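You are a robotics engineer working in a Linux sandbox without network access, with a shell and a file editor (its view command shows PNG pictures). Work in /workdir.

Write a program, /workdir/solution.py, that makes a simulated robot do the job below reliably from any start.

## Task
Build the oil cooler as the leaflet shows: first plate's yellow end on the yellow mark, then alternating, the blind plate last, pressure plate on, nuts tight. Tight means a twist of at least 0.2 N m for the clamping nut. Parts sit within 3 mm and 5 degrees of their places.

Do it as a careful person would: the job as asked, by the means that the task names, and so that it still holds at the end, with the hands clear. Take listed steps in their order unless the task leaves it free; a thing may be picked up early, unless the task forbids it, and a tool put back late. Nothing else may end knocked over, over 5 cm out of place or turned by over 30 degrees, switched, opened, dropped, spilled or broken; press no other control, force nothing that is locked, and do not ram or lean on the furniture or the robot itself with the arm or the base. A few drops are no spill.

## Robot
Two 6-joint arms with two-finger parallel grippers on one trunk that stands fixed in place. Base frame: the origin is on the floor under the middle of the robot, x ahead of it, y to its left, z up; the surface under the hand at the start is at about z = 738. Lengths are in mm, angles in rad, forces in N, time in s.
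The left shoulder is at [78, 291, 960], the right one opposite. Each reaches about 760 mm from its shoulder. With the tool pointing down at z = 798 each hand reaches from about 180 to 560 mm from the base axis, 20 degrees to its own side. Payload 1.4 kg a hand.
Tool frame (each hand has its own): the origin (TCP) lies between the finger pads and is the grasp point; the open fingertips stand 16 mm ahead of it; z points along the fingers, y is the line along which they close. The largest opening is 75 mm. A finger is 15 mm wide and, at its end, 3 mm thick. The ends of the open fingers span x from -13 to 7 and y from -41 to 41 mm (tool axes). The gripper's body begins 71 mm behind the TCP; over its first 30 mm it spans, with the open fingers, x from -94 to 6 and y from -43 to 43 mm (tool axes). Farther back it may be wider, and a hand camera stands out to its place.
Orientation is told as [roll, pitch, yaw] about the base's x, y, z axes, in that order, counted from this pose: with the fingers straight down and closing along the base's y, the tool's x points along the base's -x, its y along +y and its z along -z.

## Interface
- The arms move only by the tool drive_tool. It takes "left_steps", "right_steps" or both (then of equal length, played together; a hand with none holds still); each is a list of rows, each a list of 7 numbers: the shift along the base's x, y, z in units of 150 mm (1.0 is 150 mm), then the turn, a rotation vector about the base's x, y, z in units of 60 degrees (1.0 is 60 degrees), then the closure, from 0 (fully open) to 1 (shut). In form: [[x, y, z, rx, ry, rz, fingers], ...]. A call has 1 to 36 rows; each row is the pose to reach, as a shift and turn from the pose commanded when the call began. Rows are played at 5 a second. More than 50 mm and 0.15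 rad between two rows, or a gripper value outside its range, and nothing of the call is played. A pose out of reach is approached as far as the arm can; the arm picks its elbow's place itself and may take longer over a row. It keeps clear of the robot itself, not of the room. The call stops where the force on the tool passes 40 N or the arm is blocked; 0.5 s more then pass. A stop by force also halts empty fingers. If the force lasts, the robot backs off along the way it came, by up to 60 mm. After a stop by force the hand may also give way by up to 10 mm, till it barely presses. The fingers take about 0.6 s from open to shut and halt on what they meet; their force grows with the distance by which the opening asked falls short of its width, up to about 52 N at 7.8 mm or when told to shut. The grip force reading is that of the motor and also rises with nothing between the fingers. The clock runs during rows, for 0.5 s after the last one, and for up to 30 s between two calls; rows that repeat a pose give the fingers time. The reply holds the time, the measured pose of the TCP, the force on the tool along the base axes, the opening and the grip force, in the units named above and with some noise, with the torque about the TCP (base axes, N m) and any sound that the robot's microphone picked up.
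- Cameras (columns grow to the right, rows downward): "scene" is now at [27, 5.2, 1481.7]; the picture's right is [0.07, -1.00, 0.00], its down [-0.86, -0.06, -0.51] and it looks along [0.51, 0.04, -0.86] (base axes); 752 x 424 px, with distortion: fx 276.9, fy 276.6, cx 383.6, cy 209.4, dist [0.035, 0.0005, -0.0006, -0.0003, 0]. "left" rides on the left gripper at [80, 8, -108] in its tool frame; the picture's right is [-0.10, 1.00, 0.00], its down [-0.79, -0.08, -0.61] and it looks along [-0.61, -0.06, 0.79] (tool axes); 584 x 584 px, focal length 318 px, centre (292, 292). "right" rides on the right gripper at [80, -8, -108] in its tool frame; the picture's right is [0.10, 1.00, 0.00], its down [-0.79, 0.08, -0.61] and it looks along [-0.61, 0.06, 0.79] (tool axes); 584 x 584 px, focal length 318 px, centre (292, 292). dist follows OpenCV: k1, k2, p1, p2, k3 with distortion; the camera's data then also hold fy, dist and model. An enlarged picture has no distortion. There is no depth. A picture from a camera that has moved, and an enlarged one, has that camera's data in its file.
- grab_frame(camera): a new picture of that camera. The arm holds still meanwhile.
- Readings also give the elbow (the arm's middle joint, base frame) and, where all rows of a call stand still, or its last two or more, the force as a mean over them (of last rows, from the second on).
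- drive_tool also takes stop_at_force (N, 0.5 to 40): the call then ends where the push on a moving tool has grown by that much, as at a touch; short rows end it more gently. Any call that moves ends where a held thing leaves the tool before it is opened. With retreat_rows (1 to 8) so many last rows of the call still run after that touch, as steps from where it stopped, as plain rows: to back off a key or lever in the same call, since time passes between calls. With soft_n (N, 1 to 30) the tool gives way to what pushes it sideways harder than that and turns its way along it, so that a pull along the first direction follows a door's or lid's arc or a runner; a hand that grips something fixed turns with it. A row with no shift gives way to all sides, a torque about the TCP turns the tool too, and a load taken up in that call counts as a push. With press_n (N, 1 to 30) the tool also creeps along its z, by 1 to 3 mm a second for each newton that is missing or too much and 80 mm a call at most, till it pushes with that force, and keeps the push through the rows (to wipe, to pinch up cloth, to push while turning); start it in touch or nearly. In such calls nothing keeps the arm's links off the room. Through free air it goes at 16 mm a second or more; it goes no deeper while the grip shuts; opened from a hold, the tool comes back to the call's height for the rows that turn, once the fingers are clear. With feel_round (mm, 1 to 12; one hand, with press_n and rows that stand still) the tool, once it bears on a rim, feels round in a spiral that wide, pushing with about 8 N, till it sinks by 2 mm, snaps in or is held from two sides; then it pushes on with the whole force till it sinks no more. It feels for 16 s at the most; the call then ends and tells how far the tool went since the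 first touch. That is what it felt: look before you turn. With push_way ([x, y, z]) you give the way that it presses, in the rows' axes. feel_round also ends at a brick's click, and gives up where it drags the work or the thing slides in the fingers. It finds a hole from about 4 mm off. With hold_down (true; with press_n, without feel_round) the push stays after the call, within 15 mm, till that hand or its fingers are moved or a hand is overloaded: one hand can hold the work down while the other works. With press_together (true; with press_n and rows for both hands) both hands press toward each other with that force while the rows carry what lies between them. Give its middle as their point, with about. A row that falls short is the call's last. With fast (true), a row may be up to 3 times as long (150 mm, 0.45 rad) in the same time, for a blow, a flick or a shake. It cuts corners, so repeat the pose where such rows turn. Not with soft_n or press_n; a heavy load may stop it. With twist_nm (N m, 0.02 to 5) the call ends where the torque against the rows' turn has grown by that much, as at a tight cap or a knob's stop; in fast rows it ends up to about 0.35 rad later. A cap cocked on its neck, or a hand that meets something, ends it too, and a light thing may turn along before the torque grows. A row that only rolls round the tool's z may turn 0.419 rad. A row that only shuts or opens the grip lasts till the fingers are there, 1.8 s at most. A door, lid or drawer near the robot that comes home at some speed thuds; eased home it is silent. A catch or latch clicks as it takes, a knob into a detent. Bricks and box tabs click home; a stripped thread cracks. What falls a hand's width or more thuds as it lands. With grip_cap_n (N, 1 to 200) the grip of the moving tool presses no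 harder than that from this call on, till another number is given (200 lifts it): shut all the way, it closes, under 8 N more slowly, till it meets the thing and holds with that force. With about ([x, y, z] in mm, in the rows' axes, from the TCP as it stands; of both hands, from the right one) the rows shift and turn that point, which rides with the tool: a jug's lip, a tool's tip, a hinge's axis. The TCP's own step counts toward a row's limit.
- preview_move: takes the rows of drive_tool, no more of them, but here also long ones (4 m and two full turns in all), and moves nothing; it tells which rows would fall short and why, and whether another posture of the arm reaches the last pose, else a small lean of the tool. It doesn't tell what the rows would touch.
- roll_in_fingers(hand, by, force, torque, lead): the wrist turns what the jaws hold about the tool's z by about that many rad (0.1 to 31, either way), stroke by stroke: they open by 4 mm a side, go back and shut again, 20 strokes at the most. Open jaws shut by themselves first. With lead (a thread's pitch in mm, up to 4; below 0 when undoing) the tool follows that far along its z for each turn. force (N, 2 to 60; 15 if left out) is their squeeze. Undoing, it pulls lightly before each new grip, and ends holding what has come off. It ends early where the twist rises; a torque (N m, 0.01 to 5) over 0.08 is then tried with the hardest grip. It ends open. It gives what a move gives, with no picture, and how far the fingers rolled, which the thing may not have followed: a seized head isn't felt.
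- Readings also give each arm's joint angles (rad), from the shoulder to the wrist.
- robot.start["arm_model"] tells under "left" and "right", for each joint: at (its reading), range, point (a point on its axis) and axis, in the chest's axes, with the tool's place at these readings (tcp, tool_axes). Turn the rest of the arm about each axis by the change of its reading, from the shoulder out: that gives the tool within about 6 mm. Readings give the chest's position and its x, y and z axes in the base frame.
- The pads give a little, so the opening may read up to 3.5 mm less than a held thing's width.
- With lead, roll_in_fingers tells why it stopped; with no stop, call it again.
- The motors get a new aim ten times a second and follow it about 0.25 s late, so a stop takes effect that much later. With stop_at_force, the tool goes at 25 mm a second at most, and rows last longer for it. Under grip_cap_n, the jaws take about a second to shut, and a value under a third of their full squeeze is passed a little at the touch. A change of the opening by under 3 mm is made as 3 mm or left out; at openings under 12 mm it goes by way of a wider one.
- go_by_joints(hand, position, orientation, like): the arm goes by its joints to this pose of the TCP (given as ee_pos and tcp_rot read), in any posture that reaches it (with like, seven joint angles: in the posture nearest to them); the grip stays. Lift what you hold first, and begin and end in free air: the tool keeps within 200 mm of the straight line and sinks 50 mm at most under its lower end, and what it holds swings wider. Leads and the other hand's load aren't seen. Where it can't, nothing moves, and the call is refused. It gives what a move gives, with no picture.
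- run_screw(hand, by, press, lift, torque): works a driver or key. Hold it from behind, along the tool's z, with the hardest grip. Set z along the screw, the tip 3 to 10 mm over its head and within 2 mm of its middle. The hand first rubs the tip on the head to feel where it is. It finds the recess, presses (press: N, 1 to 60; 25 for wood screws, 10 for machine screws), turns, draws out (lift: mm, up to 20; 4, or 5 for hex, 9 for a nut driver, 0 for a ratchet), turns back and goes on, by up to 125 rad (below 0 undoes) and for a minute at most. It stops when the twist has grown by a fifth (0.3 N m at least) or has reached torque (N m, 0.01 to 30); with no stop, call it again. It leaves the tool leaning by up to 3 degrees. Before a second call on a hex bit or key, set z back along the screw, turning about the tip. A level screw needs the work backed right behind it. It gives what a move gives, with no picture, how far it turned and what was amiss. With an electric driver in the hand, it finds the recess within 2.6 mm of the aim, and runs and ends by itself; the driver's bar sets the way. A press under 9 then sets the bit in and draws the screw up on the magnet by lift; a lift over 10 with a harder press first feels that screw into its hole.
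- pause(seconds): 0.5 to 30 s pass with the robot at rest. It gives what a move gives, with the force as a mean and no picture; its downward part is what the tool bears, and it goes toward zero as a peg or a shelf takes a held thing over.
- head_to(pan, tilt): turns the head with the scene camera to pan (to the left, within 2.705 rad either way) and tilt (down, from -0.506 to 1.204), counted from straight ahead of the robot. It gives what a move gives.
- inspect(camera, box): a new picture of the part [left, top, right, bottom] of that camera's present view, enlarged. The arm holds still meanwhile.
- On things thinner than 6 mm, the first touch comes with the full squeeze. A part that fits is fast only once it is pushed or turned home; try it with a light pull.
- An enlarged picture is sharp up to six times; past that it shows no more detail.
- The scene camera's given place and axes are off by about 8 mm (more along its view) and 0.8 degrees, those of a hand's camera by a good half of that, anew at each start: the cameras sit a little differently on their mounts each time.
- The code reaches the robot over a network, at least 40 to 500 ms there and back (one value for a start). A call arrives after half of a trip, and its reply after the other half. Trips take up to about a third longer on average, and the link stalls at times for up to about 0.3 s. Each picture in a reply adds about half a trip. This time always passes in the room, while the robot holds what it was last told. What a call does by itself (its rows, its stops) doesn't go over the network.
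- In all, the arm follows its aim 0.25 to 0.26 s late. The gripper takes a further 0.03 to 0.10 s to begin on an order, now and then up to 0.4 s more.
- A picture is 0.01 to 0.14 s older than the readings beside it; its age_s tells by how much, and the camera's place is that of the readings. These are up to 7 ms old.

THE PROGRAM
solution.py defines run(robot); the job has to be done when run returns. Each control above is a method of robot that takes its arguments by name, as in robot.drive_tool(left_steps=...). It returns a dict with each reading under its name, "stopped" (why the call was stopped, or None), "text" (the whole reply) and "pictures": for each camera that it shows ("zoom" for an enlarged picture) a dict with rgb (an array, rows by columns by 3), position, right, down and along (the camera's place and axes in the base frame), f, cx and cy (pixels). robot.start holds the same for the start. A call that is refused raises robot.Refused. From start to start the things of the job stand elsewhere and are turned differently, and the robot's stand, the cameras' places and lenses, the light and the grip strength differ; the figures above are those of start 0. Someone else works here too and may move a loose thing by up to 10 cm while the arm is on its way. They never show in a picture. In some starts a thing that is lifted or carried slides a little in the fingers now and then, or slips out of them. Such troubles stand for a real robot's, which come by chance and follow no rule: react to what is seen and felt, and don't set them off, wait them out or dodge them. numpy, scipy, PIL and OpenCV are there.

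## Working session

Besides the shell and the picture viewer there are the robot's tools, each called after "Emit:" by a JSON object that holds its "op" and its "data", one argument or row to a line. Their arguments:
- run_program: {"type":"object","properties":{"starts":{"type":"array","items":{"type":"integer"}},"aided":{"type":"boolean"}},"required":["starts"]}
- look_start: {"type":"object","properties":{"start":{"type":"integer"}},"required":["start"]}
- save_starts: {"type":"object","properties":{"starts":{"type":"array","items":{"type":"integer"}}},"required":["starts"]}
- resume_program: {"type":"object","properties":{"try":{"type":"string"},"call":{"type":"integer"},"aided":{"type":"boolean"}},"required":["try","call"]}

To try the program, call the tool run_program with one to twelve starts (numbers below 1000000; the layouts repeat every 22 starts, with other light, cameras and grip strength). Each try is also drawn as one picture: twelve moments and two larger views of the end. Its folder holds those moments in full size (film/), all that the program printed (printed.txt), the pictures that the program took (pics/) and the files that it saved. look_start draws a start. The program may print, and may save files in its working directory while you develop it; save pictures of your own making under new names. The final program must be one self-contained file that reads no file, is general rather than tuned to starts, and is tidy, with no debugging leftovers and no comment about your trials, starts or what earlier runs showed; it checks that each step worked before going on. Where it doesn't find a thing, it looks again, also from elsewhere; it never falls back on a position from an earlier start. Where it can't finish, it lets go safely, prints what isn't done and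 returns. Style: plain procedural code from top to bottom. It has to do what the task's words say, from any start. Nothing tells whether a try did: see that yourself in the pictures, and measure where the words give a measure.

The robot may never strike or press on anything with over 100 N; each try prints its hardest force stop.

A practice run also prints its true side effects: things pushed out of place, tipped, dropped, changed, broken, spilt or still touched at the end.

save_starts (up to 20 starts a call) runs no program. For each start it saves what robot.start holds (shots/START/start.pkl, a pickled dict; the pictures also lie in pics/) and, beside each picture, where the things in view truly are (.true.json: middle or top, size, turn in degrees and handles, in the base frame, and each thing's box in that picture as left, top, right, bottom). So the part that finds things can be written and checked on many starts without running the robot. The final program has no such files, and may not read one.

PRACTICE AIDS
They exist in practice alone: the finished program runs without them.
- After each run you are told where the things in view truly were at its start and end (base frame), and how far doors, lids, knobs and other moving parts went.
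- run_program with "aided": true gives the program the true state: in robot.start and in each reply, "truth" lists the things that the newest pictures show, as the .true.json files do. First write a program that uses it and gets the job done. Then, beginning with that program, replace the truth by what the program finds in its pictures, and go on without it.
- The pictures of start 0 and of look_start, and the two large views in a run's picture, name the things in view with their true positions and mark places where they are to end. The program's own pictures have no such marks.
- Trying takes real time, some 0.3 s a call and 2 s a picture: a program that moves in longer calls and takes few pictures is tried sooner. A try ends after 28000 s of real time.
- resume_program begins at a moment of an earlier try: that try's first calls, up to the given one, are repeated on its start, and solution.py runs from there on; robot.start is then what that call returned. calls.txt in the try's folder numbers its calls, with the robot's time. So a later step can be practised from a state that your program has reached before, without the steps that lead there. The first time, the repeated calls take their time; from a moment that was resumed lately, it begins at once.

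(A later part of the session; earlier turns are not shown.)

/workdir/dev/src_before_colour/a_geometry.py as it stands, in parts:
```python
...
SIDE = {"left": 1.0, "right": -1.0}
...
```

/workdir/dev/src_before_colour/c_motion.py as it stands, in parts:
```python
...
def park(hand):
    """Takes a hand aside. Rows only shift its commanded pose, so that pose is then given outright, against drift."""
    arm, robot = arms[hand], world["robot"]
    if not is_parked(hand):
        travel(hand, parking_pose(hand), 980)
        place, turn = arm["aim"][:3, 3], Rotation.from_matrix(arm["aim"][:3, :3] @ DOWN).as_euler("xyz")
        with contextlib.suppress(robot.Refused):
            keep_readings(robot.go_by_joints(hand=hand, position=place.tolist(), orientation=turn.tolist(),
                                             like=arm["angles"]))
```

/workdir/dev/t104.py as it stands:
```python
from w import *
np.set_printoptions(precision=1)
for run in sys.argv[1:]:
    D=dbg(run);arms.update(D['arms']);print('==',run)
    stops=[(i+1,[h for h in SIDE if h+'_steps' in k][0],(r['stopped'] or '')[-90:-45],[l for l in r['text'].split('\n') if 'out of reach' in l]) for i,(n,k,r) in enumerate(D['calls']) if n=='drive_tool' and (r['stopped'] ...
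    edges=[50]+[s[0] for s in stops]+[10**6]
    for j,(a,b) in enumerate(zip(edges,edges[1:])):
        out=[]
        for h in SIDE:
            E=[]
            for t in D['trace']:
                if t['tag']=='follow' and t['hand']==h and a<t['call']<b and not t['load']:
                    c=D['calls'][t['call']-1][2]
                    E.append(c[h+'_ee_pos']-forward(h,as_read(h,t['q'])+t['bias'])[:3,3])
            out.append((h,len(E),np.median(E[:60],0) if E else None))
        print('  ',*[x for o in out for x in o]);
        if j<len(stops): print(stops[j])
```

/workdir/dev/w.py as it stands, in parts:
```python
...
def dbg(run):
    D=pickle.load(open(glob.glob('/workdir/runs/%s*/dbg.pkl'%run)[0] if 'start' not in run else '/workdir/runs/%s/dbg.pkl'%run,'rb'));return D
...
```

Emit:
{"op": "run_program", "data": {
  "starts": [201,327,349,333,12,14,332,345,369,331,313,353]
}}

```text
start 201: the program ran to its end; ended at 1475 s after 969 calls; force stops 0; side effects: none; picture: runs/047_start201/film.png
truly, at the start (base frame, mm): channel plate middle [303.0, 372.0, 755.0], turned -85.0 degrees; channel plate middle [391.0, 380.0, 755.0], turned -85.0 degrees; channel plate middle [479.0, 387.0, 755.0], turned -85.0 degrees; channel plate middle [567.0, 394.0, 755.0], turned -85.0 degrees; channel plate middle [354.0, -138.0, 755.0], turned -85.0 degrees; channel plate middle [442.0, -130.0, 755.0], turned -85.0 degrees; channel plate middle [529.0, -122.0, 755.0], turned -85.0 degrees; channel plate middle [617.0, -114.0, 755.0], turned -85.0 degrees; blind plate middle [592.0, 168.0, 755.0], turned -84.0 degrees; pressure plate middle [340.0, 140.0, 756.0], turned -86.0 degrees; clamping nut middle [390.0, 506.0, 747.0],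 turned -86.0 degrees; clamping nut middle [531.0, 533.0, 747.0], turned -83.0 degrees; clamping nut middle [551.0, -292.0, 747.0], turned -116.0 degrees; clamping nut middle [648.0, -261.0, 747.0], turned -104.0 degrees; drive shaft middle [494.0, -407.0, 825.0], turned -84.0 degrees; distance tube middle [487.0, -349.0, 821.0], turned -84.0 degrees
truly, at the end (base frame, mm): channel plate middle [492.0, 133.0, 797.0], turned 96.0 degrees; channel plate middle [491.0, 133.0, 793.0], turned -84.0 degrees; pressure plate middle [491.0, 133.0, 843.0], turned -84.0 degrees; clamping nut middle [534.0, 86.0, 842.0], turned -162.0 degrees; clamping nut middle [522.0, 189.0, 842.0], turned -150.0 degrees; clamping nut middle [460.0, 78.0, 842.0], turned -150.0 degrees; clamping nut middle [449.0, 181.0, 842.0], turned -136.0 degrees; retaining cap middle [407.0, -505.0, 746.0], turned -84.0 degrees; filter candle middle [481.0, -549.0, 810.0], turned -84.0 degrees; bronze bush middle [415.0, -635.0, 753.0], turned -84.0 degrees; filter candle middle [487.0, -604.0, 810.0], turned -84.0 degrees; distance tube middle [500.0, -464.0, 821.0], turned -84.0 degrees; drive shaft middle [494.0, -407.0, 825.0], turned -84.0 degrees; plate rest middle [435.0, 383.0, 746.0], turned -85.0 degrees; distance tube middle [487.0, -349.0, 821.0], turned -84.0 degrees; filter candle middle [537.0, -543.0, 810.0], turned -84.0 degrees

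start 327: the program ran to its end; ended at 1744 s after 1008 calls; force stops 0; side effects: none; picture: runs/047_start327/film.png
truly, at the start (base frame, mm): channel plate middle [410.0, 390.0, 761.0], turned -100.0 degrees; channel plate middle [497.0, 375.0, 761.0], turned -100.0 degrees; channel plate middle [584.0, 360.0, 761.0], turned -100.0 degrees; channel plate middle [671.0, 346.0, 761.0], turned -100.0 degrees; channel plate middle [338.0, -91.0, 761.0], turned -98.0 degrees; channel plate middle [425.0, -103.0, 761.0], turned -98.0 degrees; channel plate middle [513.0, -115.0, 761.0], turned -98.0 degrees; channel plate middle [600.0, -126.0, 761.0], turned -98.0 degrees; blind plate middle [646.0, 139.0, 761.0], turned -96.0 degrees; pressure plate middle [387.0, 136.0, 762.0], turned -102.0 degrees; clamping nut middle [535.0, 505.0, 753.0], turned -28.0 degrees; clamping nut middle [636.0, 490.0, 753.0], turned -84.0 degrees; clamping nut middle [346.0, -263.0, 753.0], turned -65.0 degrees; clamping nut middle [522.0, -263.0, 753.0], turned -109.0 degrees; distance tube middle [404.0, -478.0, 827.0], turned -96.0 degrees; drive shaft middle [410.0, -420.0, 831.0], turned -96.0 degrees
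truly, at the end (base frame, mm): channel plate middle [525.0, 108.0, 803.0], turned 84.0 degrees; channel plate middle [526.0, 107.0, 799.0], turned -96.0 degrees; pressure plate middle [525.0, 107.0, 849.0], turned -96.0 degrees; clamping nut middle [556.0, 52.0, 848.0], turned -93.0 degrees; clamping nut middle [568.0, 155.0, 848.0], turned -144.0 degrees; clamping nut middle [494.0, 163.0, 848.0], turned -91.0 degrees; clamping nut middle [483.0, 60.0, 848.0], turned -145.0 degrees; filter candle middle [367.0, -556.0, 816.0], turned -96.0 degrees; filter candle middle [361.0, -612.0, 816.0], turned -96.0 degrees; bronze bush middle [284.0, -626.0, 759.0], turned -96.0 degrees; retaining cap middle [304.0, -497.0, 752.0], turned -96.0 degrees; distance tube middle [404.0, -478.0, 827.0], turned -96.0 degrees; filter candle middle [423.0, -563.0, 816.0], turned -96.0 degrees; drive shaft middle [410.0, -420.0, 831.0], turned -96.0 degrees; filter candle middle [417.0, -618.0, 816.0], turned -96.0 degrees; candle holder middle [392.0, -587.0, 757.0], turned -96.0 degrees

start 349: the program ran to its end; ended at 1567 s after 988 calls; force stops 0; side effects: none; picture: runs/047_start349/film.png
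truly, at the start (base frame, mm): channel plate middle [410.0, 390.0, 761.0], turned -100.0 degrees; channel plate middle [497.0, 375.0, 761.0], turned -100.0 degrees; channel plate middle [584.0, 360.0, 761.0], turned -100.0 degrees; channel plate middle [671.0, 346.0, 761.0], turned -100.0 degrees; channel plate middle [338.0, -91.0, 761.0], turned -98.0 degrees; channel plate middle [425.0, -103.0, 761.0], turned -98.0 degrees; channel plate middle [513.0, -115.0, 761.0], turned -98.0 degrees; channel plate middle [600.0, -126.0, 761.0], turned -98.0 degrees; blind plate middle [646.0, 139.0, 761.0], turned -96.0 degrees; pressure plate middle [387.0, 136.0, 762.0], turned -102.0 degrees; clamping nut middle [535.0, 505.0, 753.0], turned -28.0 degrees; clamping nut middle [636.0, 490.0, 753.0], turned -84.0 degrees; clamping nut middle [346.0, -263.0, 753.0], turned -65.0 degrees; clamping nut middle [522.0, -263.0, 753.0], turned -109.0 degrees; distance tube middle [404.0, -478.0, 827.0], turned -96.0 degrees; drive shaft middle [410.0, -420.0, 831.0], turned -96.0 degrees
truly, at the end (base frame, mm): channel plate middle [524.0, 107.0, 803.0], turned 84.0 degrees; channel plate middle [525.0, 108.0, 807.0], turned -96.0 degrees; channel plate middle [524.0, 108.0, 799.0], turned -96.0 degrees; pressure plate middle [525.0, 107.0, 849.0], turned -96.0 degrees; clamping nut middle [568.0, 155.0, 848.0], turned -119.0 degrees; clamping nut middle [494.0, 163.0, 848.0], turned -168.0 degrees; clamping nut middle [483.0, 60.0, 848.0], turned -110.0 degrees; clamping nut middle [556.0, 52.0, 848.0], turned -115.0 degrees; filter candle middle [367.0, -556.0, 816.0], turned -96.0 degrees; filter candle middle [361.0, -612.0, 816.0], turned -96.0 degrees; bronze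 bush middle [284.0, -626.0, 759.0], turned -96.0 degrees; retaining cap middle [304.0, -497.0, 752.0], turned -96.0 degrees; distance tube middle [404.0, -478.0, 827.0], turned -96.0 degrees; filter candle middle [423.0, -563.0, 816.0], turned -96.0 degrees; filter candle middle [417.0, -618.0, 816.0], turned -96.0 degrees; drive shaft middle [410.0, -420.0, 831.0], turned -96.0 degrees

start 333: the program ran to its end; ended at 1726 s after 916 calls; force stops 0; side effects: none; picture: runs/047_start333/film.png
truly, at the start (base frame, mm): channel plate middle [303.0, 372.0, 755.0], turned -85.0 degrees; channel plate middle [391.0, 380.0, 755.0], turned -85.0 degrees; channel plate middle [479.0, 387.0, 755.0], turned -85.0 degrees; channel plate middle [567.0, 394.0, 755.0], turned -85.0 degrees; channel plate middle [354.0, -138.0, 755.0], turned -85.0 degrees; channel plate middle [442.0, -130.0, 755.0], turned -85.0 degrees; channel plate middle [529.0, -122.0, 755.0], turned -85.0 degrees; channel plate middle [617.0, -114.0, 755.0], turned -85.0 degrees; blind plate middle [592.0, 168.0, 755.0], turned -84.0 degrees; pressure plate middle [340.0, 140.0, 756.0], turned -86.0 degrees; clamping nut middle [390.0, 506.0, 747.0], turned -86.0 degrees; clamping nut middle [531.0, 533.0, 747.0], turned -83.0 degrees; clamping nut middle [551.0, -292.0, 747.0], turned -116.0 degrees; clamping nut middle [648.0, -261.0, 747.0], turned -104.0 degrees; drive shaft middle [494.0, -407.0, 825.0], turned -84.0 degrees; distance tube middle [487.0, -349.0, 821.0], turned -84.0 degrees
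truly, at the end (base frame, mm): channel plate middle [492.0, 134.0, 797.0], turned 96.0 degrees; channel plate middle [492.0, 133.0, 793.0], turned -84.0 degrees; pressure plate middle [492.0, 133.0, 843.0], turned -84.0 degrees; clamping nut middle [534.0, 86.0, 842.0], turned -162.0 degrees; clamping nut middle [522.0, 189.0, 842.0], turned -148.0 degrees; clamping nut middle [460.0, 78.0, 842.0], turned -154.0 degrees; clamping nut middle [449.0, 181.0, 842.0], turned -106.0 degrees; retaining cap middle [407.0, -505.0, 746.0], turned -84.0 degrees; bronze bush middle [415.0, -635.0, 753.0], turned -84.0 degrees; filter candle middle [481.0, -549.0, 810.0], turned -84.0 degrees; filter candle middle [487.0, -604.0, 810.0], turned -84.0 degrees; distance tube middle [500.0, -464.0, 821.0], turned -84.0 degrees; drive shaft middle [494.0, -407.0, 825.0], turned -84.0 degrees; plate rest middle [435.0, 383.0, 746.0], turned -85.0 degrees; distance tube middle [487.0, -349.0, 821.0], turned -84.0 degrees; filter candle middle [537.0, -543.0, 810.0], turned -84.0 degrees

start 12: the program ran to its end; ended at 2316 s after 1243 calls; force stops 0; side effects: none; picture: runs/047_start12/film.png
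truly, at the start (base frame, mm): channel plate middle [351.0, 294.0, 754.0], turned -86.0 degrees; channel plate middle [439.0, 300.0, 754.0], turned -86.0 degrees; channel plate middle [527.0, 306.0, 754.0], turned -86.0 degrees; channel plate middle [615.0, 312.0, 754.0], turned -86.0 degrees; channel plate middle [390.0, -173.0, 754.0], turned -94.0 degrees; channel plate middle [478.0, -180.0, 754.0], turned -94.0 degrees; channel plate middle [566.0, -187.0, 754.0], turned -94.0 degrees; channel plate middle [653.0, -193.0, 754.0], turned -94.0 degrees; blind plate middle [644.0, 65.0, 754.0], turned -82.0 degrees; pressure plate middle [377.0, 53.0, 755.0], turned -91.0 degrees; clamping nut middle [445.0, 446.0, 746.0], turned 69.0 degrees; clamping nut middle [546.0, 462.0, 746.0], turned -102.0 degrees; clamping nut middle [412.0, -314.0, 746.0], turned 178.0 degrees; clamping nut middle [682.0, -325.0, 746.0], turned -97.0 degrees; distance tube middle [481.0, -414.0, 820.0], turned -88.0 degrees; drive shaft middle [483.0, -472.0, 824.0], turned -88.0 degrees
truly, at the end (base frame, mm): channel plate middle [526.0, 66.0, 800.0], turned -88.0 degrees; channel plate middle [526.0, 67.0, 796.0], turned 92.0 degrees; channel plate middle [524.0, 66.0, 792.0], turned -88.0 degrees; channel plate middle [525.0, 66.0, 815.0], turned -88.0 degrees; channel plate middle [525.0, 66.0, 804.0], turned 91.0 degrees; channel plate middle [525.0, 67.0, 807.0], turned -89.0 degrees; channel plate middle [525.0, 66.0, 811.0], turned 92.0 degrees; pressure plate middle [525.0, 66.0, 842.0], turned -89.0 degrees; clamping nut middle [563.0, 16.0, 841.0], turned -9.0 degrees; clamping nut middle [561.0, 120.0, 841.0], turned -166.0 degrees; clamping nut middle [487.0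, 118.0, 841.0], turned -173.0 degrees; clamping nut middle [489.0, 14.0, 841.0], turned -151.0 degrees; retaining cap middle [389.0, -562.0, 745.0], turned -88.0 degrees; filter candle middle [459.0, -612.0, 809.0], turned -88.0 degrees; distance tube middle [485.0, -530.0, 820.0], turned -88.0 degrees; drive shaft middle [483.0, -472.0, 824.0], turned -88.0 degrees
Looking again: the left arm was stopped: stopped in row 5 (left hand): the held thing left the tool; the commanded pose is now the measured one.
Looking again: the right arm was stopped: stopped in row 5 (right hand): the held thing left the tool; the commanded pose is now the measured one.

start 14: the program ran to its end; ended at 1705 s after 987 calls; force stops 0; side effects: none; picture: runs/047_start14/film.png
truly, at the start (base frame, mm): channel plate middle [363.0, 327.0, 762.0], turned -94.0 degrees; channel plate middle [451.0, 322.0, 762.0], turned -94.0 degrees; channel plate middle [539.0, 316.0, 762.0], turned -94.0 degrees; channel plate middle [626.0, 310.0, 762.0], turned -94.0 degrees; channel plate middle [351.0, -163.0, 762.0], turned -92.0 degrees; channel plate middle [439.0, -165.0, 762.0], turned -92.0 degrees; channel plate middle [527.0, -167.0, 762.0], turned -92.0 degrees; channel plate middle [615.0, -170.0, 762.0], turned -92.0 degrees; blind plate middle [627.0, 99.0, 762.0], turned -84.0 degrees; pressure plate middle [372.0, 89.0, 763.0], turned -85.0 degrees; clamping nut middle [375.0, 456.0, 754.0], turned -104.0 degrees; clamping nut middle [664.0, 460.0, 754.0], turned -101.0 degrees; clamping nut middle [349.0, -310.0, 754.0], turned 154.0 degrees; clamping nut middle [556.0, -343.0, 754.0], turned -86.0 degrees; distance tube middle [465.0, -395.0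, 828.0], turned -89.0 degrees; drive shaft middle [465.0, -453.0, 832.0], turned -89.0 degrees
truly, at the end (base frame, mm): channel plate middle [515.0, 84.0, 808.0], turned -89.0 degrees; channel plate middle [515.0, 85.0, 804.0], turned 91.0 degrees; channel plate middle [515.0, 86.0, 800.0], turned -89.0 degrees; channel plate middle [515.0, 85.0, 812.0], turned 91.0 degrees; channel plate middle [515.0, 85.0, 815.0], turned -89.0 degrees; channel plate middle [517.0, 85.0, 819.0], turned 91.0 degrees; channel plate middle [515.0, 85.0, 823.0], turned -89.0 degrees; pressure plate middle [516.0, 84.0, 850.0], turned -89.0 degrees; clamping nut middle [554.0, 33.0, 849.0], turned -170.0 degrees; clamping nut middle [552.0, 137.0, 849.0], turned -174.0 degrees; clamping nut middle [478.0, 136.0, 849.0], turned 167.0 degrees; clamping nut middle [480.0, 32.0, 849.0], turned -134.0 degrees; retaining cap middle [369.0, -542.0, 753.0], turned -89.0 degrees; filter candle middle [439.0, -593.0, 817.0], turned -89.0 degrees; distance tube middle [466.0, -511.0, 828.0], turned -89.0 degrees; bronze bush middle [365.0, -672.0, 760.0], turned -89.0 degrees

start 332: the program ran to its end; ended at 1699 s after 1036 calls; force stops 0; side effects: none; picture: runs/047_start332/film.png
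truly, at the start (base frame, mm): channel plate middle [374.0, 325.0, 760.0], turned -88.0 degrees; channel plate middle [462.0, 327.0, 760.0], turned -88.0 degrees; channel plate middle [550.0, 330.0, 760.0], turned -88.0 degrees; channel plate middle [638.0, 332.0, 760.0], turned -88.0 degrees; channel plate middle [393.0, -157.0, 760.0], turned -80.0 degrees; channel plate middle [480.0, -141.0, 760.0], turned -80.0 degrees; channel plate middle [566.0, -125.0, 760.0], turned -80.0 degrees; channel plate middle [653.0, -109.0, 760.0], turned -80.0 degrees; blind plate middle [647.0, 119.0, 760.0], turned -80.0 degrees; pressure plate middle [376.0, 81.0, 761.0], turned -85.0 degrees; clamping nut middle [433.0, 477.0, 752.0], turned 38.0 degrees; clamping nut middle [494.0, 499.0, 752.0], turned -89.0 degrees; clamping nut middle [414.0, -295.0, 752.0], turned -110.0 degrees; clamping nut middle [525.0, -319.0, 752.0], turned -86.0 degrees; distance tube middle [518.0, -377.0, 826.0], turned -85.0 degrees; drive shaft middle [523.0, -435.0, 831.0], turned -85.0 degrees
truly, at the end (base frame, mm): channel plate middle [533.0, 105.0, 806.0], turned -85.0 degrees; channel plate middle [533.0, 105.0, 802.0], turned 95.0 degrees; channel plate middle [532.0, 106.0, 798.0], turned -85.0 degrees; pressure plate middle [533.0, 104.0, 849.0], turned -85.0 degrees; clamping nut middle [574.0, 56.0, 848.0], turned -33.0 degrees; clamping nut middle [565.0, 160.0, 848.0], turned -155.0 degrees; clamping nut middle [491.0, 153.0, 848.0], turned -83.0 degrees; clamping nut middle [500.0, 50.0, 848.0], turned -28.0 degrees; retaining cap middle [435.0, -531.0, 752.0], turned -85.0 degrees; bronze bush middle [440.0, -661.0, 759.0], turned -85.0 degrees; filter candle middle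 [508.0, -577.0, 816.0], turned -85.0 degrees; distance tube middle [529.0, -493.0, 826.0], turned -85.0 degrees; filter candle middle [513.0, -633.0, 816.0], turned -85.0 degrees; drive shaft middle [523.0, -435.0, 831.0], turned -85.0 degrees; distance tube middle [518.0, -377.0, 826.0], turned -85.0 degrees; filter candle middle [564.0, -572.0, 816.0], turned -85.0 degrees

start 345: the program ran to its end; ended at 1425 s after 906 calls; force stops 0; side effects: none; picture: runs/047_start345/film.png
truly, at the start (base frame, mm): channel plate middle [353.0, 291.0, 746.0], turned -92.0 degrees; channel plate middle [441.0, 288.0, 746.0], turned -92.0 degrees; channel plate middle [529.0, 286.0, 746.0], turned -92.0 degrees; channel plate middle [617.0, 283.0, 746.0], turned -92.0 degrees; channel plate middle [333.0, -206.0, 746.0], turned -90.0 degrees; channel plate middle [421.0, -206.0, 746.0], turned -90.0 degrees; channel plate middle [509.0, -206.0, 746.0], turned -90.0 degrees; channel plate middle [597.0, -206.0, 746.0], turned -90.0 degrees; blind plate middle [614.0, 73.0, 746.0], turned -83.0 degrees; pressure plate middle [361.0, 65.0, 747.0], turned -89.0 degrees; clamping nut middle [359.0, 418.0, 738.0], turned -73.0 degrees; clamping nut middle [524.0, 415.0, 738.0], turned -101.0 degrees; clamping nut middle [449.0, -363.0, 738.0], turned -108.0 degrees; clamping nut middle [548.0, -362.0, 738.0], turned -58.0 degrees; plate rest middle [465.0, -206.0, 737.0], turned -90.0 degrees; plate rest middle [485.0, 287.0, 737.0], turned -92.0 degrees
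truly, at the end (base frame, mm): channel plate middle [495.0, 44.0, 792.0], turned -92.0 degrees; channel plate middle [494.0, 44.0, 788.0], turned 89.0 degrees; channel plate middle [494.0, 44.0, 784.0], turned -92.0 degrees; channel plate middle [494.0, 44.0, 804.0], turned 88.0 degrees; channel plate middle [495.0, 44.0, 800.0], turned -92.0 degrees; channel plate middle [496.0, 45.0, 796.0], turned 89.0 degrees; channel plate middle [495.0, 44.0, 808.0], turned -91.0 degrees; pressure plate middle [495.0, 44.0, 835.0], turned -91.0 degrees; clamping nut middle [533.0, 95.0, 834.0], turned -141.0 degrees; clamping nut middle [530.0, -9.0, 834.0], turned -180.0 degrees; clamping nut middle [459.0, 97.0, 834.0], turned -120.0 degrees; clamping nut middle [456.0, -7.0, 834.0], turned -98.0 degrees; distance tube middle [421.0, -549.0, 812.0], turned -92.0 degrees; filter candle middle [391.0, -631.0, 802.0], turned -92.0 degrees; retaining cap middle [323.0, -577.0, 738.0], turned -92.0 degrees; drive shaft middle [423.0, -491.0, 817.0], turned -92.0 degrees

start 369: the program ran to its end; ended at 1414 s after 860 calls; force stops 0; side effects: none; picture: runs/047_start369/film.png
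truly, at the start (base frame, mm): channel plate middle [335.0, 388.0, 749.0], turned -84.0 degrees; channel plate middle [423.0, 397.0, 749.0], turned -84.0 degrees; channel plate middle [510.0, 405.0, 749.0], turned -84.0 degrees; channel plate middle [598.0, 414.0, 749.0], turned -84.0 degrees; channel plate middle [350.0, -112.0, 749.0], turned -86.0 degrees; channel plate middle [438.0, -105.0, 749.0], turned -86.0 degrees; channel plate middle [525.0, -98.0, 749.0], turned -86.0 degrees; channel plate middle [613.0, -92.0, 749.0], turned -86.0 degrees; blind plate middle [619.0, 157.0, 749.0], turned -95.0 degrees; pressure plate middle [371.0, 125.0, 750.0], turned -90.0 degrees; clamping nut middle [345.0, 522.0, 741.0], turned 98.0 degrees; clamping nut middle [448.0, 542.0, 741.0], turned -54.0 degrees; clamping nut middle [396.0, -263.0, 741.0], turned -57.0 degrees; clamping nut middle [456.0, -249.0, 741.0], turned -87.0 degrees; distance tube middle [466.0, -443.0, 815.0], turned -88.0 degrees; drive shaft middle [464.0, -385.0, 820.0], turned -88.0 degrees
truly, at the end (base frame, mm): channel plate middle [505.0, 152.0, 791.0], turned 92.0 degrees; channel plate middle [505.0, 153.0, 787.0], turned -88.0 degrees; pressure plate middle [504.0, 152.0, 838.0], turned -88.0 degrees; clamping nut middle [540.0, 206.0, 837.0], turned 25.0 degrees; clamping nut middle [543.0, 102.0, 837.0], turned -105.0 degrees; clamping nut middle [466.0, 204.0, 837.0], turned -81.0 degrees; clamping nut middle [469.0, 100.0, 837.0], turned -118.0 degrees; bronze bush middle [368.0, -606.0, 748.0], turned -88.0 degrees; filter candle middle [440.0, -526.0, 805.0], turned -88.0 degrees; retaining cap middle [370.0, -476.0, 741.0], turned -88.0 degrees; filter candle middle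 [442.0, -582.0, 805.0], turned -88.0 degrees; distance tube middle [466.0, -443.0, 815.0], turned -88.0 degrees; filter candle middle [496.0, -524.0, 805.0], turned -88.0 degrees; drive shaft middle [464.0, -385.0, 820.0], turned -88.0 degrees; filter candle middle [498.0, -580.0, 805.0], turned -88.0 degrees; candle holder middle [469.0, -553.0, 745.0], turned -88.0 degrees

start 331: the program ran to its end; ended at 1643 s after 1049 calls; force stops 0; side effects: none; picture: runs/047_start331/film.png
truly, at the start (base frame, mm): channel plate middle [407.0, 267.0, 760.0], turned -94.0 degrees; channel plate middle [495.0, 260.0, 760.0], turned -94.0 degrees; channel plate middle [583.0, 253.0, 760.0], turned -94.0 degrees; channel plate middle [670.0, 246.0, 760.0], turned -94.0 degrees; channel plate middle [364.0, -229.0, 760.0], turned -91.0 degrees; channel plate middle [452.0, -231.0, 760.0], turned -91.0 degrees; channel plate middle [540.0, -233.0, 760.0], turned -91.0 degrees; channel plate middle [628.0, -235.0, 760.0], turned -91.0 degrees; blind plate middle [652.0, -27.0, 760.0], turned -94.0 degrees; pressure plate middle [403.0, 3.0, 761.0], turned -86.0 degrees; clamping nut middle [429.0, 442.0, 752.0], turned 93.0 degrees; clamping nut middle [613.0, 384.0, 752.0], turned -79.0 degrees; clamping nut middle [425.0, -384.0, 752.0], turned -110.0 degrees; clamping nut middle [527.0, -369.0, 752.0], turned -82.0 degrees; plate rest middle [496.0, -232.0, 751.0], turned -91.0 degrees; distance tube middle [459.0, -458.0, 826.0], turned -92.0 degrees
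truly, at the end (base frame, mm): channel plate middle [536.0, 17.0, 802.0], turned 88.0 degrees; channel plate middle [534.0, 17.0, 798.0], turned -92.0 degrees; channel plate middle [534.0, 19.0, 814.0], turned -92.0 degrees; channel plate middle [534.0, 18.0, 818.0], turned 88.0 degrees; channel plate middle [536.0, 18.0, 810.0], turned 88.0 degrees; channel plate middle [534.0, 18.0, 806.0], turned -92.0 degrees; channel plate middle [535.0, 19.0, 822.0], turned -92.0 degrees; pressure plate middle [534.0, 18.0, 849.0], turned -92.0 degrees; clamping nut middle [500.0, 72.0, 848.0], turned 4.0 degrees; clamping nut middle [574.0, 69.0, 848.0], turned -147.0 degrees; clamping nut middle [496.0, -32.0, 848.0], turned -138.0 degrees; clamping nut middle [570.0, -35.0, 848.0], turned -84.0 degrees; retaining cap middle [357.0, -600.0, 752.0], turned -92.0 degrees; distance tube middle [455.0, -574.0, 826.0], turned -92.0 degrees; drive shaft middle [457.0, -516.0, 831.0], turned -92.0 degrees; filter candle middle [424.0, -655.0, 816.0], turned -92.0 degrees

start 313: the program ran to its end; ended at 2144 s after 1252 calls; force stops 0; side effects: none; picture: runs/047_start313/film.png
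truly, at the start (base frame, mm): channel plate middle [375.0, 261.0, 762.0], turned -90.0 degrees; channel plate middle [463.0, 261.0, 762.0], turned -90.0 degrees; channel plate middle [551.0, 261.0, 762.0], turned -90.0 degrees; channel plate middle [639.0, 261.0, 762.0], turned -90.0 degrees; channel plate middle [393.0, -241.0, 762.0], turned -84.0 degrees; channel plate middle [481.0, -231.0, 762.0], turned -84.0 degrees; channel plate middle [568.0, -222.0, 762.0], turned -84.0 degrees; channel plate middle [656.0, -212.0, 762.0], turned -84.0 degrees; blind plate middle [657.0, 43.0, 762.0], turned -92.0 degrees; pressure plate middle [410.0, -1.0, 763.0], turned -84.0 degrees; clamping nut middle [425.0, 398.0, 754.0], turned -89.0 degrees; clamping nut middle [535.0, 411.0, 754.0], turned -70.0 degrees; clamping nut middle [453.0, -398.0, 754.0], turned 126.0 degrees; clamping nut middle [566.0, -414.0, 754.0], turned -78.0 degrees; plate rest middle [525.0, -226.0, 753.0], turned -84.0 degrees; plate rest middle [507.0, 261.0, 753.0], turned -90.0 degrees
truly, at the end (base frame, mm): channel plate middle [535.0, 15.0, 808.0], turned -86.0 degrees; channel plate middle [535.0, 16.0, 804.0], turned 94.0 degrees; channel plate middle [534.0, 16.0, 800.0], turned -86.0 degrees; channel plate middle [534.0, 16.0, 824.0], turned -86.0 degrees; channel plate middle [535.0, 17.0, 816.0], turned -86.0 degrees; channel plate middle [535.0, 17.0, 812.0], turned 93.0 degrees; channel plate middle [535.0, 17.0, 820.0], turned 94.0 degrees; pressure plate middle [534.0, 15.0, 851.0], turned -86.0 degrees; clamping nut middle [568.0, 70.0, 850.0], turned -140.0 degrees; clamping nut middle [574.0, -34.0, 850.0], turned -109.0 degrees; clamping nut middle [494.0, 65.0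, 850.0], turned 75.0 degrees; clamping nut middle [500.0, -38.0, 850.0], turned 70.0 degrees; retaining cap middle [420.0, -618.0, 754.0], turned -86.0 degrees; distance tube middle [508.0, -466.0, 829.0], turned -86.0 degrees; drive shaft middle [512.0, -524.0, 833.0], turned -86.0 degrees; distance tube middle [515.0, -582.0, 829.0], turned -86.0 degrees
Looking again: the left arm was stopped: stopped in row 7 (left hand): the held thing left the tool; the commanded pose is now the measured one.
Looking again: the right arm was stopped: stopped in row 3 (right hand): the held thing left the tool; the commanded pose is now the measured one.
Looking again: the right arm was stopped: stopped in row 7 (right hand): the held thing left the tool; the commanded pose is now the measured one.
Looking again: the right arm was stopped: stopped in row 7 (right hand): the held thing left the tool; the commanded pose is now the measured one.

start 353: the program ran to its end; ended at 1624 s after 1048 calls; force stops 0; side effects: none; picture: runs/047_start353/film.png
truly, at the start (base frame, mm): channel plate middle [407.0, 267.0, 760.0], turned -94.0 degrees; channel plate middle [495.0, 260.0, 760.0], turned -94.0 degrees; channel plate middle [583.0, 253.0, 760.0], turned -94.0 degrees; channel plate middle [670.0, 246.0, 760.0], turned -94.0 degrees; channel plate middle [364.0, -229.0, 760.0], turned -91.0 degrees; channel plate middle [452.0, -231.0, 760.0], turned -91.0 degrees; channel plate middle [540.0, -233.0, 760.0], turned -91.0 degrees; channel plate middle [628.0, -235.0, 760.0], turned -91.0 degrees; blind plate middle [652.0, -27.0, 760.0], turned -94.0 degrees; pressure plate middle [403.0, 3.0, 761.0], turned -86.0 degrees; clamping nut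 middle [429.0, 442.0, 752.0], turned 93.0 degrees; clamping nut middle [613.0, 384.0, 752.0], turned -79.0 degrees; clamping nut middle [425.0, -384.0, 752.0], turned -110.0 degrees; clamping nut middle [527.0, -369.0, 752.0], turned -82.0 degrees; plate rest middle [496.0, -232.0, 751.0], turned -91.0 degrees; distance tube middle [459.0, -458.0, 826.0], turned -92.0 degrees
truly, at the end (base frame, mm): channel plate middle [535.0, 17.0, 802.0], turned 88.0 degrees; channel plate middle [534.0, 18.0, 798.0], turned -92.0 degrees; channel plate middle [536.0, 17.0, 814.0], turned -92.0 degrees; channel plate middle [535.0, 19.0, 818.0], turned 88.0 degrees; channel plate middle [535.0, 17.0, 810.0], turned 88.0 degrees; channel plate middle [536.0, 19.0, 806.0], turned -92.0 degrees; channel plate middle [535.0, 18.0, 822.0], turned -93.0 degrees; pressure plate middle [534.0, 18.0, 849.0], turned -92.0 degrees; clamping nut middle [500.0, 72.0, 848.0], turned -10.0 degrees; clamping nut middle [574.0, 69.0, 848.0], turned -155.0 degrees; clamping nut middle [496.0, -32.0, 848.0], turned -136.0 degrees; clamping nut middle [570.0, -35.0, 848.0], turned -82.0 degrees; retaining cap middle [357.0, -600.0, 752.0], turned -92.0 degrees; distance tube middle [455.0, -574.0, 826.0], turned -92.0 degrees; drive shaft middle [457.0, -516.0, 831.0], turned -92.0 degrees; filter candle middle [424.0, -655.0, 816.0], turned -92.0 degrees
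```

```bash
cd /workdir/dev && python m.py 047 | cut -c1-220; python t104.py 047_start12 047_start313 | cut -c1-200; python - <<'E'
from w import *
for s in (12,313,201):
    D=dbg('047_start%d'%s)
    g=[(i,c) for i,c in enumerate(D['calls']) if c[0]=='go_by_joints']
    dt=[c[2]['time_s']-D['calls'][i-1][2]['time_s'] for i,c in g]
    mv=[max(norm(np.subtract(c[2][h+'_ee_pos'],D['calls'][i-1][2][h+'_ee_pos'])) for h in SIDE) for i,c in g]
    print(s,len(g),np.max(dt),np.median(dt),np.max(mv),np.median(mv),set(c[2]['stopped'] for _,c in g))
E
```

```text
== 047_start12 ['[c1243 p222 2450s] END 2315.30'] hovers 10 nut at 9 plans 22 downs 25 lying 59 gaps 12 sounds 0
   base 0.70(p47) 0.73(p58) 0.75(p31) | lying 0.79(p49) 0.82(p81) | held 0.70(p52) 0.73(p36) | seated 0.44(p102) | view 0.78(p8) | fingers 0.91(p3)
   base off [2.7 4.2 1.5 0.7 0.5 0.3] seat off [1.2 3.2 1.1 0.6 0.5 0.4] on pins moved [0.3, 0.3, 0.3, 0.7, 0.1, 0.2, 0.4, 1.3, 0.3, 0.5]
    [c305 p94 694s] TROUBLE the left arm was stopped: stopped in row 5 
    [c933 p193 1802s] TROUBLE the right arm was stopped: stopped in row 5 
== 047_start14 ['[c987 p188 1950s] END 1704.20'] hovers 10 nut at 8 plans 19 downs 19 lying 51 gaps 12 sounds 0
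   base 0.68(p143) 0.75(p175) 0.76(p144) | lying 0.79(p93) 0.83(p33) | held 0.74(p62) 0.74(p82) | seated 0.76(p73) | view 0.77(p4) | fingers 0.90(p5)
   base off [2.9 1.8 2.4 1.2 0.8 0.9] seat off [1.  0.9 0.5 0.3 0.7 0.3] on pins moved [0.2, 0.8, 0.5, 0.6, 0.2, 0.7, 0.3, 0.6, 0.2, 0.6]
== 047_start201 ['[c969 p184 1742s] END 1475.20'] hovers 10 nut at 8 plans 18 downs 18 lying 48 gaps 12 sounds 0
   base 0.79(p139) 0.81(p47) 0.81(p105) | lying 0.82(p129) 0.83(p130) | held 0.83(p102) 0.84(p52) | seated 0.85(p53) | view 0.83(p22) | fingers 0.90(p15)
   base off [3.3 2.  1.4 0.7 0.5 0.4] seat off [1.6 1.  1.6 0.4 0.4 0.3] on pins moved [0.1, 0.9, 0.1, 0.4, 0.1, 0.2, 0.3, 0.3, 0.2, 0.2]
== 047_start313 ['[c1252 p284 2400s] END 2143.60'] hovers 10 nut at 8 plans 27 downs 26 lying 66 gaps 12 sounds 2
   base 0.74(p219) 0.75(p63) 0.76(p55) | lying 0.73(p231) 0.82(p150) | held 0.78(p104) 0.79(p153) | seated 0.32(p116) | view 0.85(p22) | fingers 0.89(p5)
   base off [2.8 1.  1.3 0.6 0.5 0.3] seat off [2.5 1.7 0.7 4.7 2.8 1.4] on pins moved [0.1, 0.1, 0.2, 0.1, 0.4, 0.2, 0.2, 0.5, 0.1, 0.3]
    [c360 p108 632s] TROUBLE the left arm was stopped: stopped in row 7 
    [c769 p183 1352s] TROUBLE the right arm was stopped: stopped in row 3 
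    [c889 p210 1591s] TROUBLE the right arm was stopped: stopped in row 7 
    [c915 p222 1635s] TROUBLE the right arm was stopped: stopped in row 7 
== 047_start327 ['[c1008 p185 1981s] END 1744.00'] hovers 10 nut at 8 plans 18 downs 18 lying 50 gaps 12 sounds 0
   base 0.77(p47) 0.77(p120) 0.77(p135) | lying 0.80(p122) 0.85(p33) | held 0.76(p125) 0.77(p104) | seated 0.80(p53) | view 0.82(p22) | fingers 0.93(p5)
   base off [2.7 1.6 1.6 0.6 0.8 0.3] seat off [1.4 1.  0.6 0.6 0.4 0.4] on pins moved [0.2, 0.5, 0.4, 0.5, 1.0, 0.2, 0.4, 0.3, 0.2, 0.5]
== 047_start331 ['[c1049 p180 1851s] END 1642.60'] hovers 10 nut at 8 plans 17 downs 18 lying 47 gaps 12 sounds 0
   base 0.71(p131) 0.72(p108) 0.75(p72) | lying 0.74(p162) 0.76(p161) | held 0.76(p59) 0.76(p89) | seated 0.78(p78) | view 0.79(p16) | fingers 0.93(p3)
   base off [2.6 1.6 1.  0.7 0.4 0.3] seat off [0.9 0.8 0.4 0.5 0.4 0.2] on pins moved [0.1, 1.3, 0.1, 0.1, 0.3, 0.4, 1.5, 1.3, 1.0, 0.4]
== 047_start332 ['[c1036 p198 1928s] END 1698.60'] hovers 10 nut at 9 plans 21 downs 21 lying 55 gaps 12 sounds 0
   base 0.81(p67) 0.82(p66) 0.84(p108) | lying 0.86(p61) 0.86(p110) | held 0.82(p56) 0.83(p52) | seated 0.84(p53) | view 0.79(p14) | fingers 0.89(p3)
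   base off [2.6 1.6 1.2 0.7 0.5 0.3] seat off [1.2 0.9 1.4 0.5 0.4 0.2] on pins moved [0.1, 1.0, 0.1, 0.3, 0.2, 0.1, 0.1, 0.1, 0.1, 1.1]
== 047_start333 ['[c916 p183 1939s] END 1725.40'] hovers 10 nut at 8 plans 18 downs 18 lying 48 gaps 12 sounds 0
   base 0.80(p63) 0.80(p71) 0.81(p55) | lying 0.81(p140) 0.82(p129) | held 0.83(p80) 0.83(p96) | seated 0.84(p69) | view 0.78(p17) | fingers 0.91(p15)
   base off [3.6 2.1 1.1 0.7 0.5 0.4] seat off [0.8 1.  0.9 0.5 0.7 0.2] on pins moved [0.1, 0.2, 0.1, 0.1, 0.1, 0.2, 0.2, 0.3, 0.1, 0.2]
== 047_start345 ['[c906 p181 1674s] END 1424.70'] hovers 10 nut at 8 plans 17 downs 16 lying 48 gaps 12 sounds 0
   base 0.79(p63) 0.80(p55) 0.80(p78) | lying 0.82(p57) 0.86(p65) | held 0.75(p74) 0.77(p76) | seated 0.83(p77) | view 0.85(p11) | fingers 0.88(p13)
   base off [4.  2.5 1.6 0.6 1.1 0.3] seat off [0.8 0.9 0.7 0.4 0.8 0.3] on pins moved [0.2, 0.7, 0.1, 0.2, 0.1, 0.2, 0.5, 0.1, 0.1, 0.8]
== 047_start349 ['[c988 p184 1791s] END 1566.30'] hovers 10 nut at 8 plans 18 downs 18 lying 49 gaps 12 sounds 0
   base 0.78(p47) 0.78(p127) 0.79(p134) | lying 0.82(p121) 0.84(p164) | held 0.76(p124) 0.82(p44) | seated 0.82(p125) | view 0.84(p22) | fingers 0.93(p13)
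   base off [2.4 1.9 1.5 1.  0.8 0.6] seat off [1.4 0.8 0.7 0.5 0.3 0.3] on pins moved [0.3, 1.4, 0.3, 1.4, 0.2, 0.0, 0.3, 0.3, 0.1, 0.2]
== 047_start353 ['[c1048 p179 1898s] END 1623.70'] hovers 10 nut at 8 plans 17 downs 17 lying 46 gaps 12 sounds 0
   base 0.72(p55) 0.74(p83) 0.74(p134) | lying 0.80(p73) 0.82(p57) | held 0.76(p74) 0.77(p120) | seated 0.81(p121) | view 0.80(p21) | fingers 0.92(p15)
   base off [2.2 1.2 1.  0.7 0.4 0.3] seat off [1.5 0.8 1.  0.3 0.2 0.3] on pins moved [0.1, 1.2, 0.5, 0.2, 0.2, 0.3, 0.1, 1.5, 0.2, 0.6]
== 047_start369 ['[c860 p179 1709s] END 1413.90'] hovers 10 nut at 8 plans 17 downs 17 lying 46 gaps 12 sounds 0
   base 0.72(p166) 0.77(p164) 0.79(p159) | lying 0.81(p137) 0.86(p85) | held 0.82(p99) 0.83(p75) | seated 0.81(p53) | view 0.83(p6) | fingers 0.92(p3)
   base off [2.2 2.  1.3 0.8 0.7 0.4] seat off [1.1 0.9 1.3 0.4 0.6 0.1] on pins moved [0.2, 0.1, 0.3, 0.1, 0.3, 0.1, 0.2, 0.4, 0.1, 0.6]
== 047_start12
   left 75 [-0.4  0.3 -1. ] right 27 [-1.2 -0.4 -1.5]
(305, 'left', 'ow 5 (left hand): the held thing left the too', [])
   left 69 [-0.3  0.2 -1.4] right 32 [-0.9  0.3 -1.8]
(522, 'left', '', ["left hand out of reach, approached as far as the arm can: row 1 (row 1: the arm can't take that pose from this posture; short by 0.0 mm and 0.052 rad)"])
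   left 200 [-0.7  0.1 -1.1] right 15 [-1.6 -0.  -1.3]
(933, 'right', 'w 5 (right hand): the held thing left the too', [])
   left 193 [-1.   0.1 -0.7] right 11 [-0.5  0.  -0.9]
== 047_start313
   left 60 [-0.6 -0.2 -1.1] right 65 [-0.6 -0.1 -1.1]
(360, 'left', 'ow 7 (left hand): the held thing left the too', [])
   left 118 [-0.7  0.3 -0.7] right 69 [-0.5  0.5 -0.7]
(769, 'right', 'w 3 (right hand): the held thing left the too', [])
   left 32 [-0.4  1.1 -0.9] right 20 [-0.5  0.2 -0.6]
(889, 'right', 'w 7 (right hand): the held thing left the too', [])
   left 0 None right 8 [-0.3  0.1 -0.8]
(915, 'right', 'w 7 (right hand): the held thing left the too', [])
   left 51 [ 0.2  0.9 -0.4] right 120 [ 0.4 -0.5 -0.3]
(1226, 'right', 'w 2 (right hand): the held thing left the too', [])
   left 9 [ 1.1  1.3 -0.4] right 6 [ 0.1  1.6 -1.3]
12 21 1.2000000000000455 1.1999999999999886 2.749545416973443 1.1747340124470884 {None}
313 29 1.0 0.9000000000000341 3.4597687784012416 1.048808848170157 {None}
201 17 0.9000000000000341 0.7999999999999545 5.3160135440007945 1.0246950765959377 {None}
```

View /workdir/runs/047_start313/film.png

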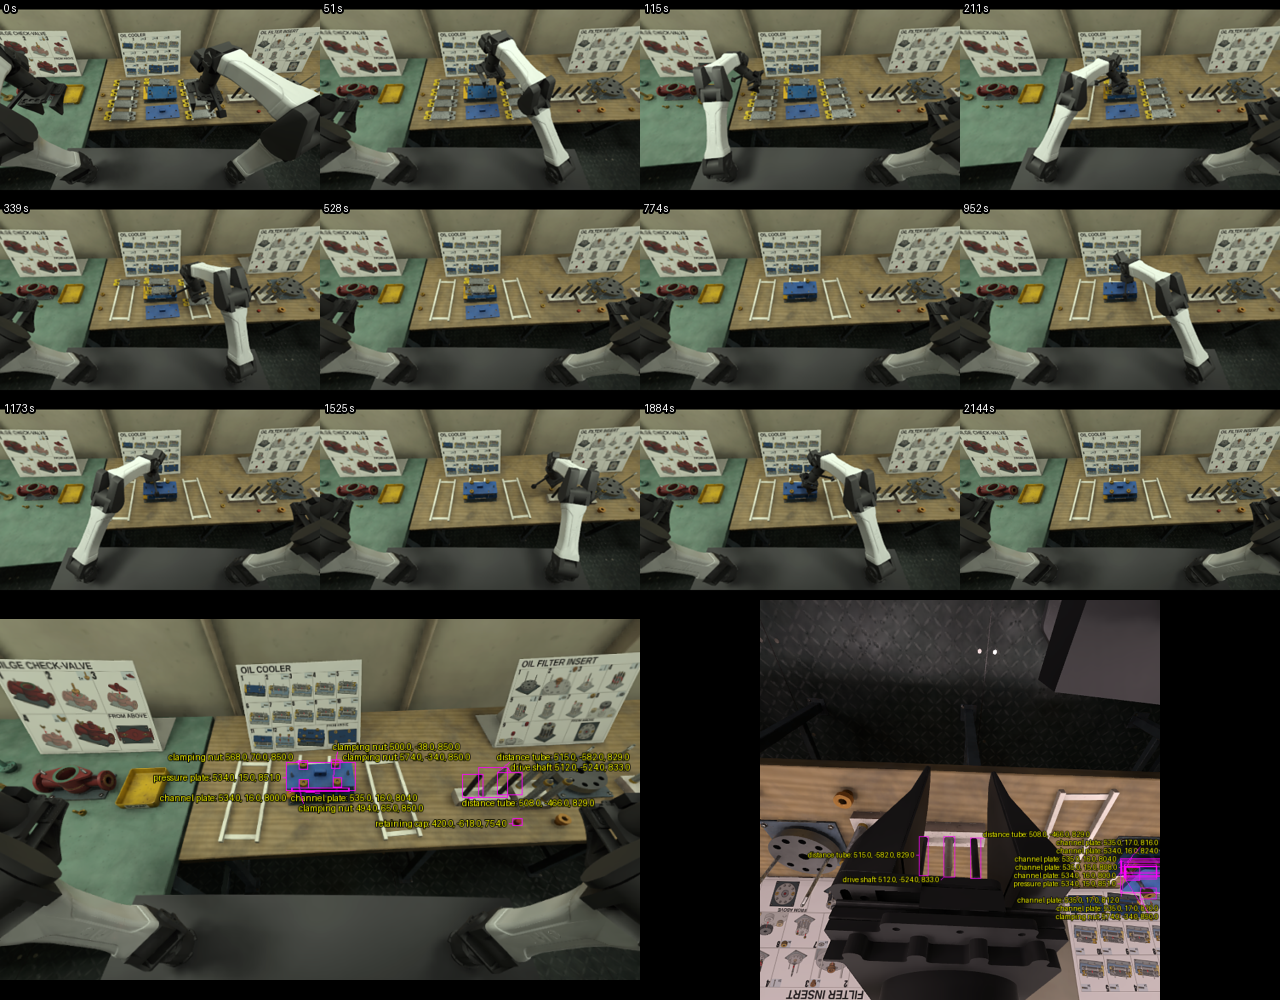

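```bash
cd /workdir
rm -f runs/041_start20[0,2-9]/dbg.pkl runs/041_start21*/dbg.pkl; df -h . | tail -1
```

```text
/dev/vda        252G   16G   66G  20% /
```

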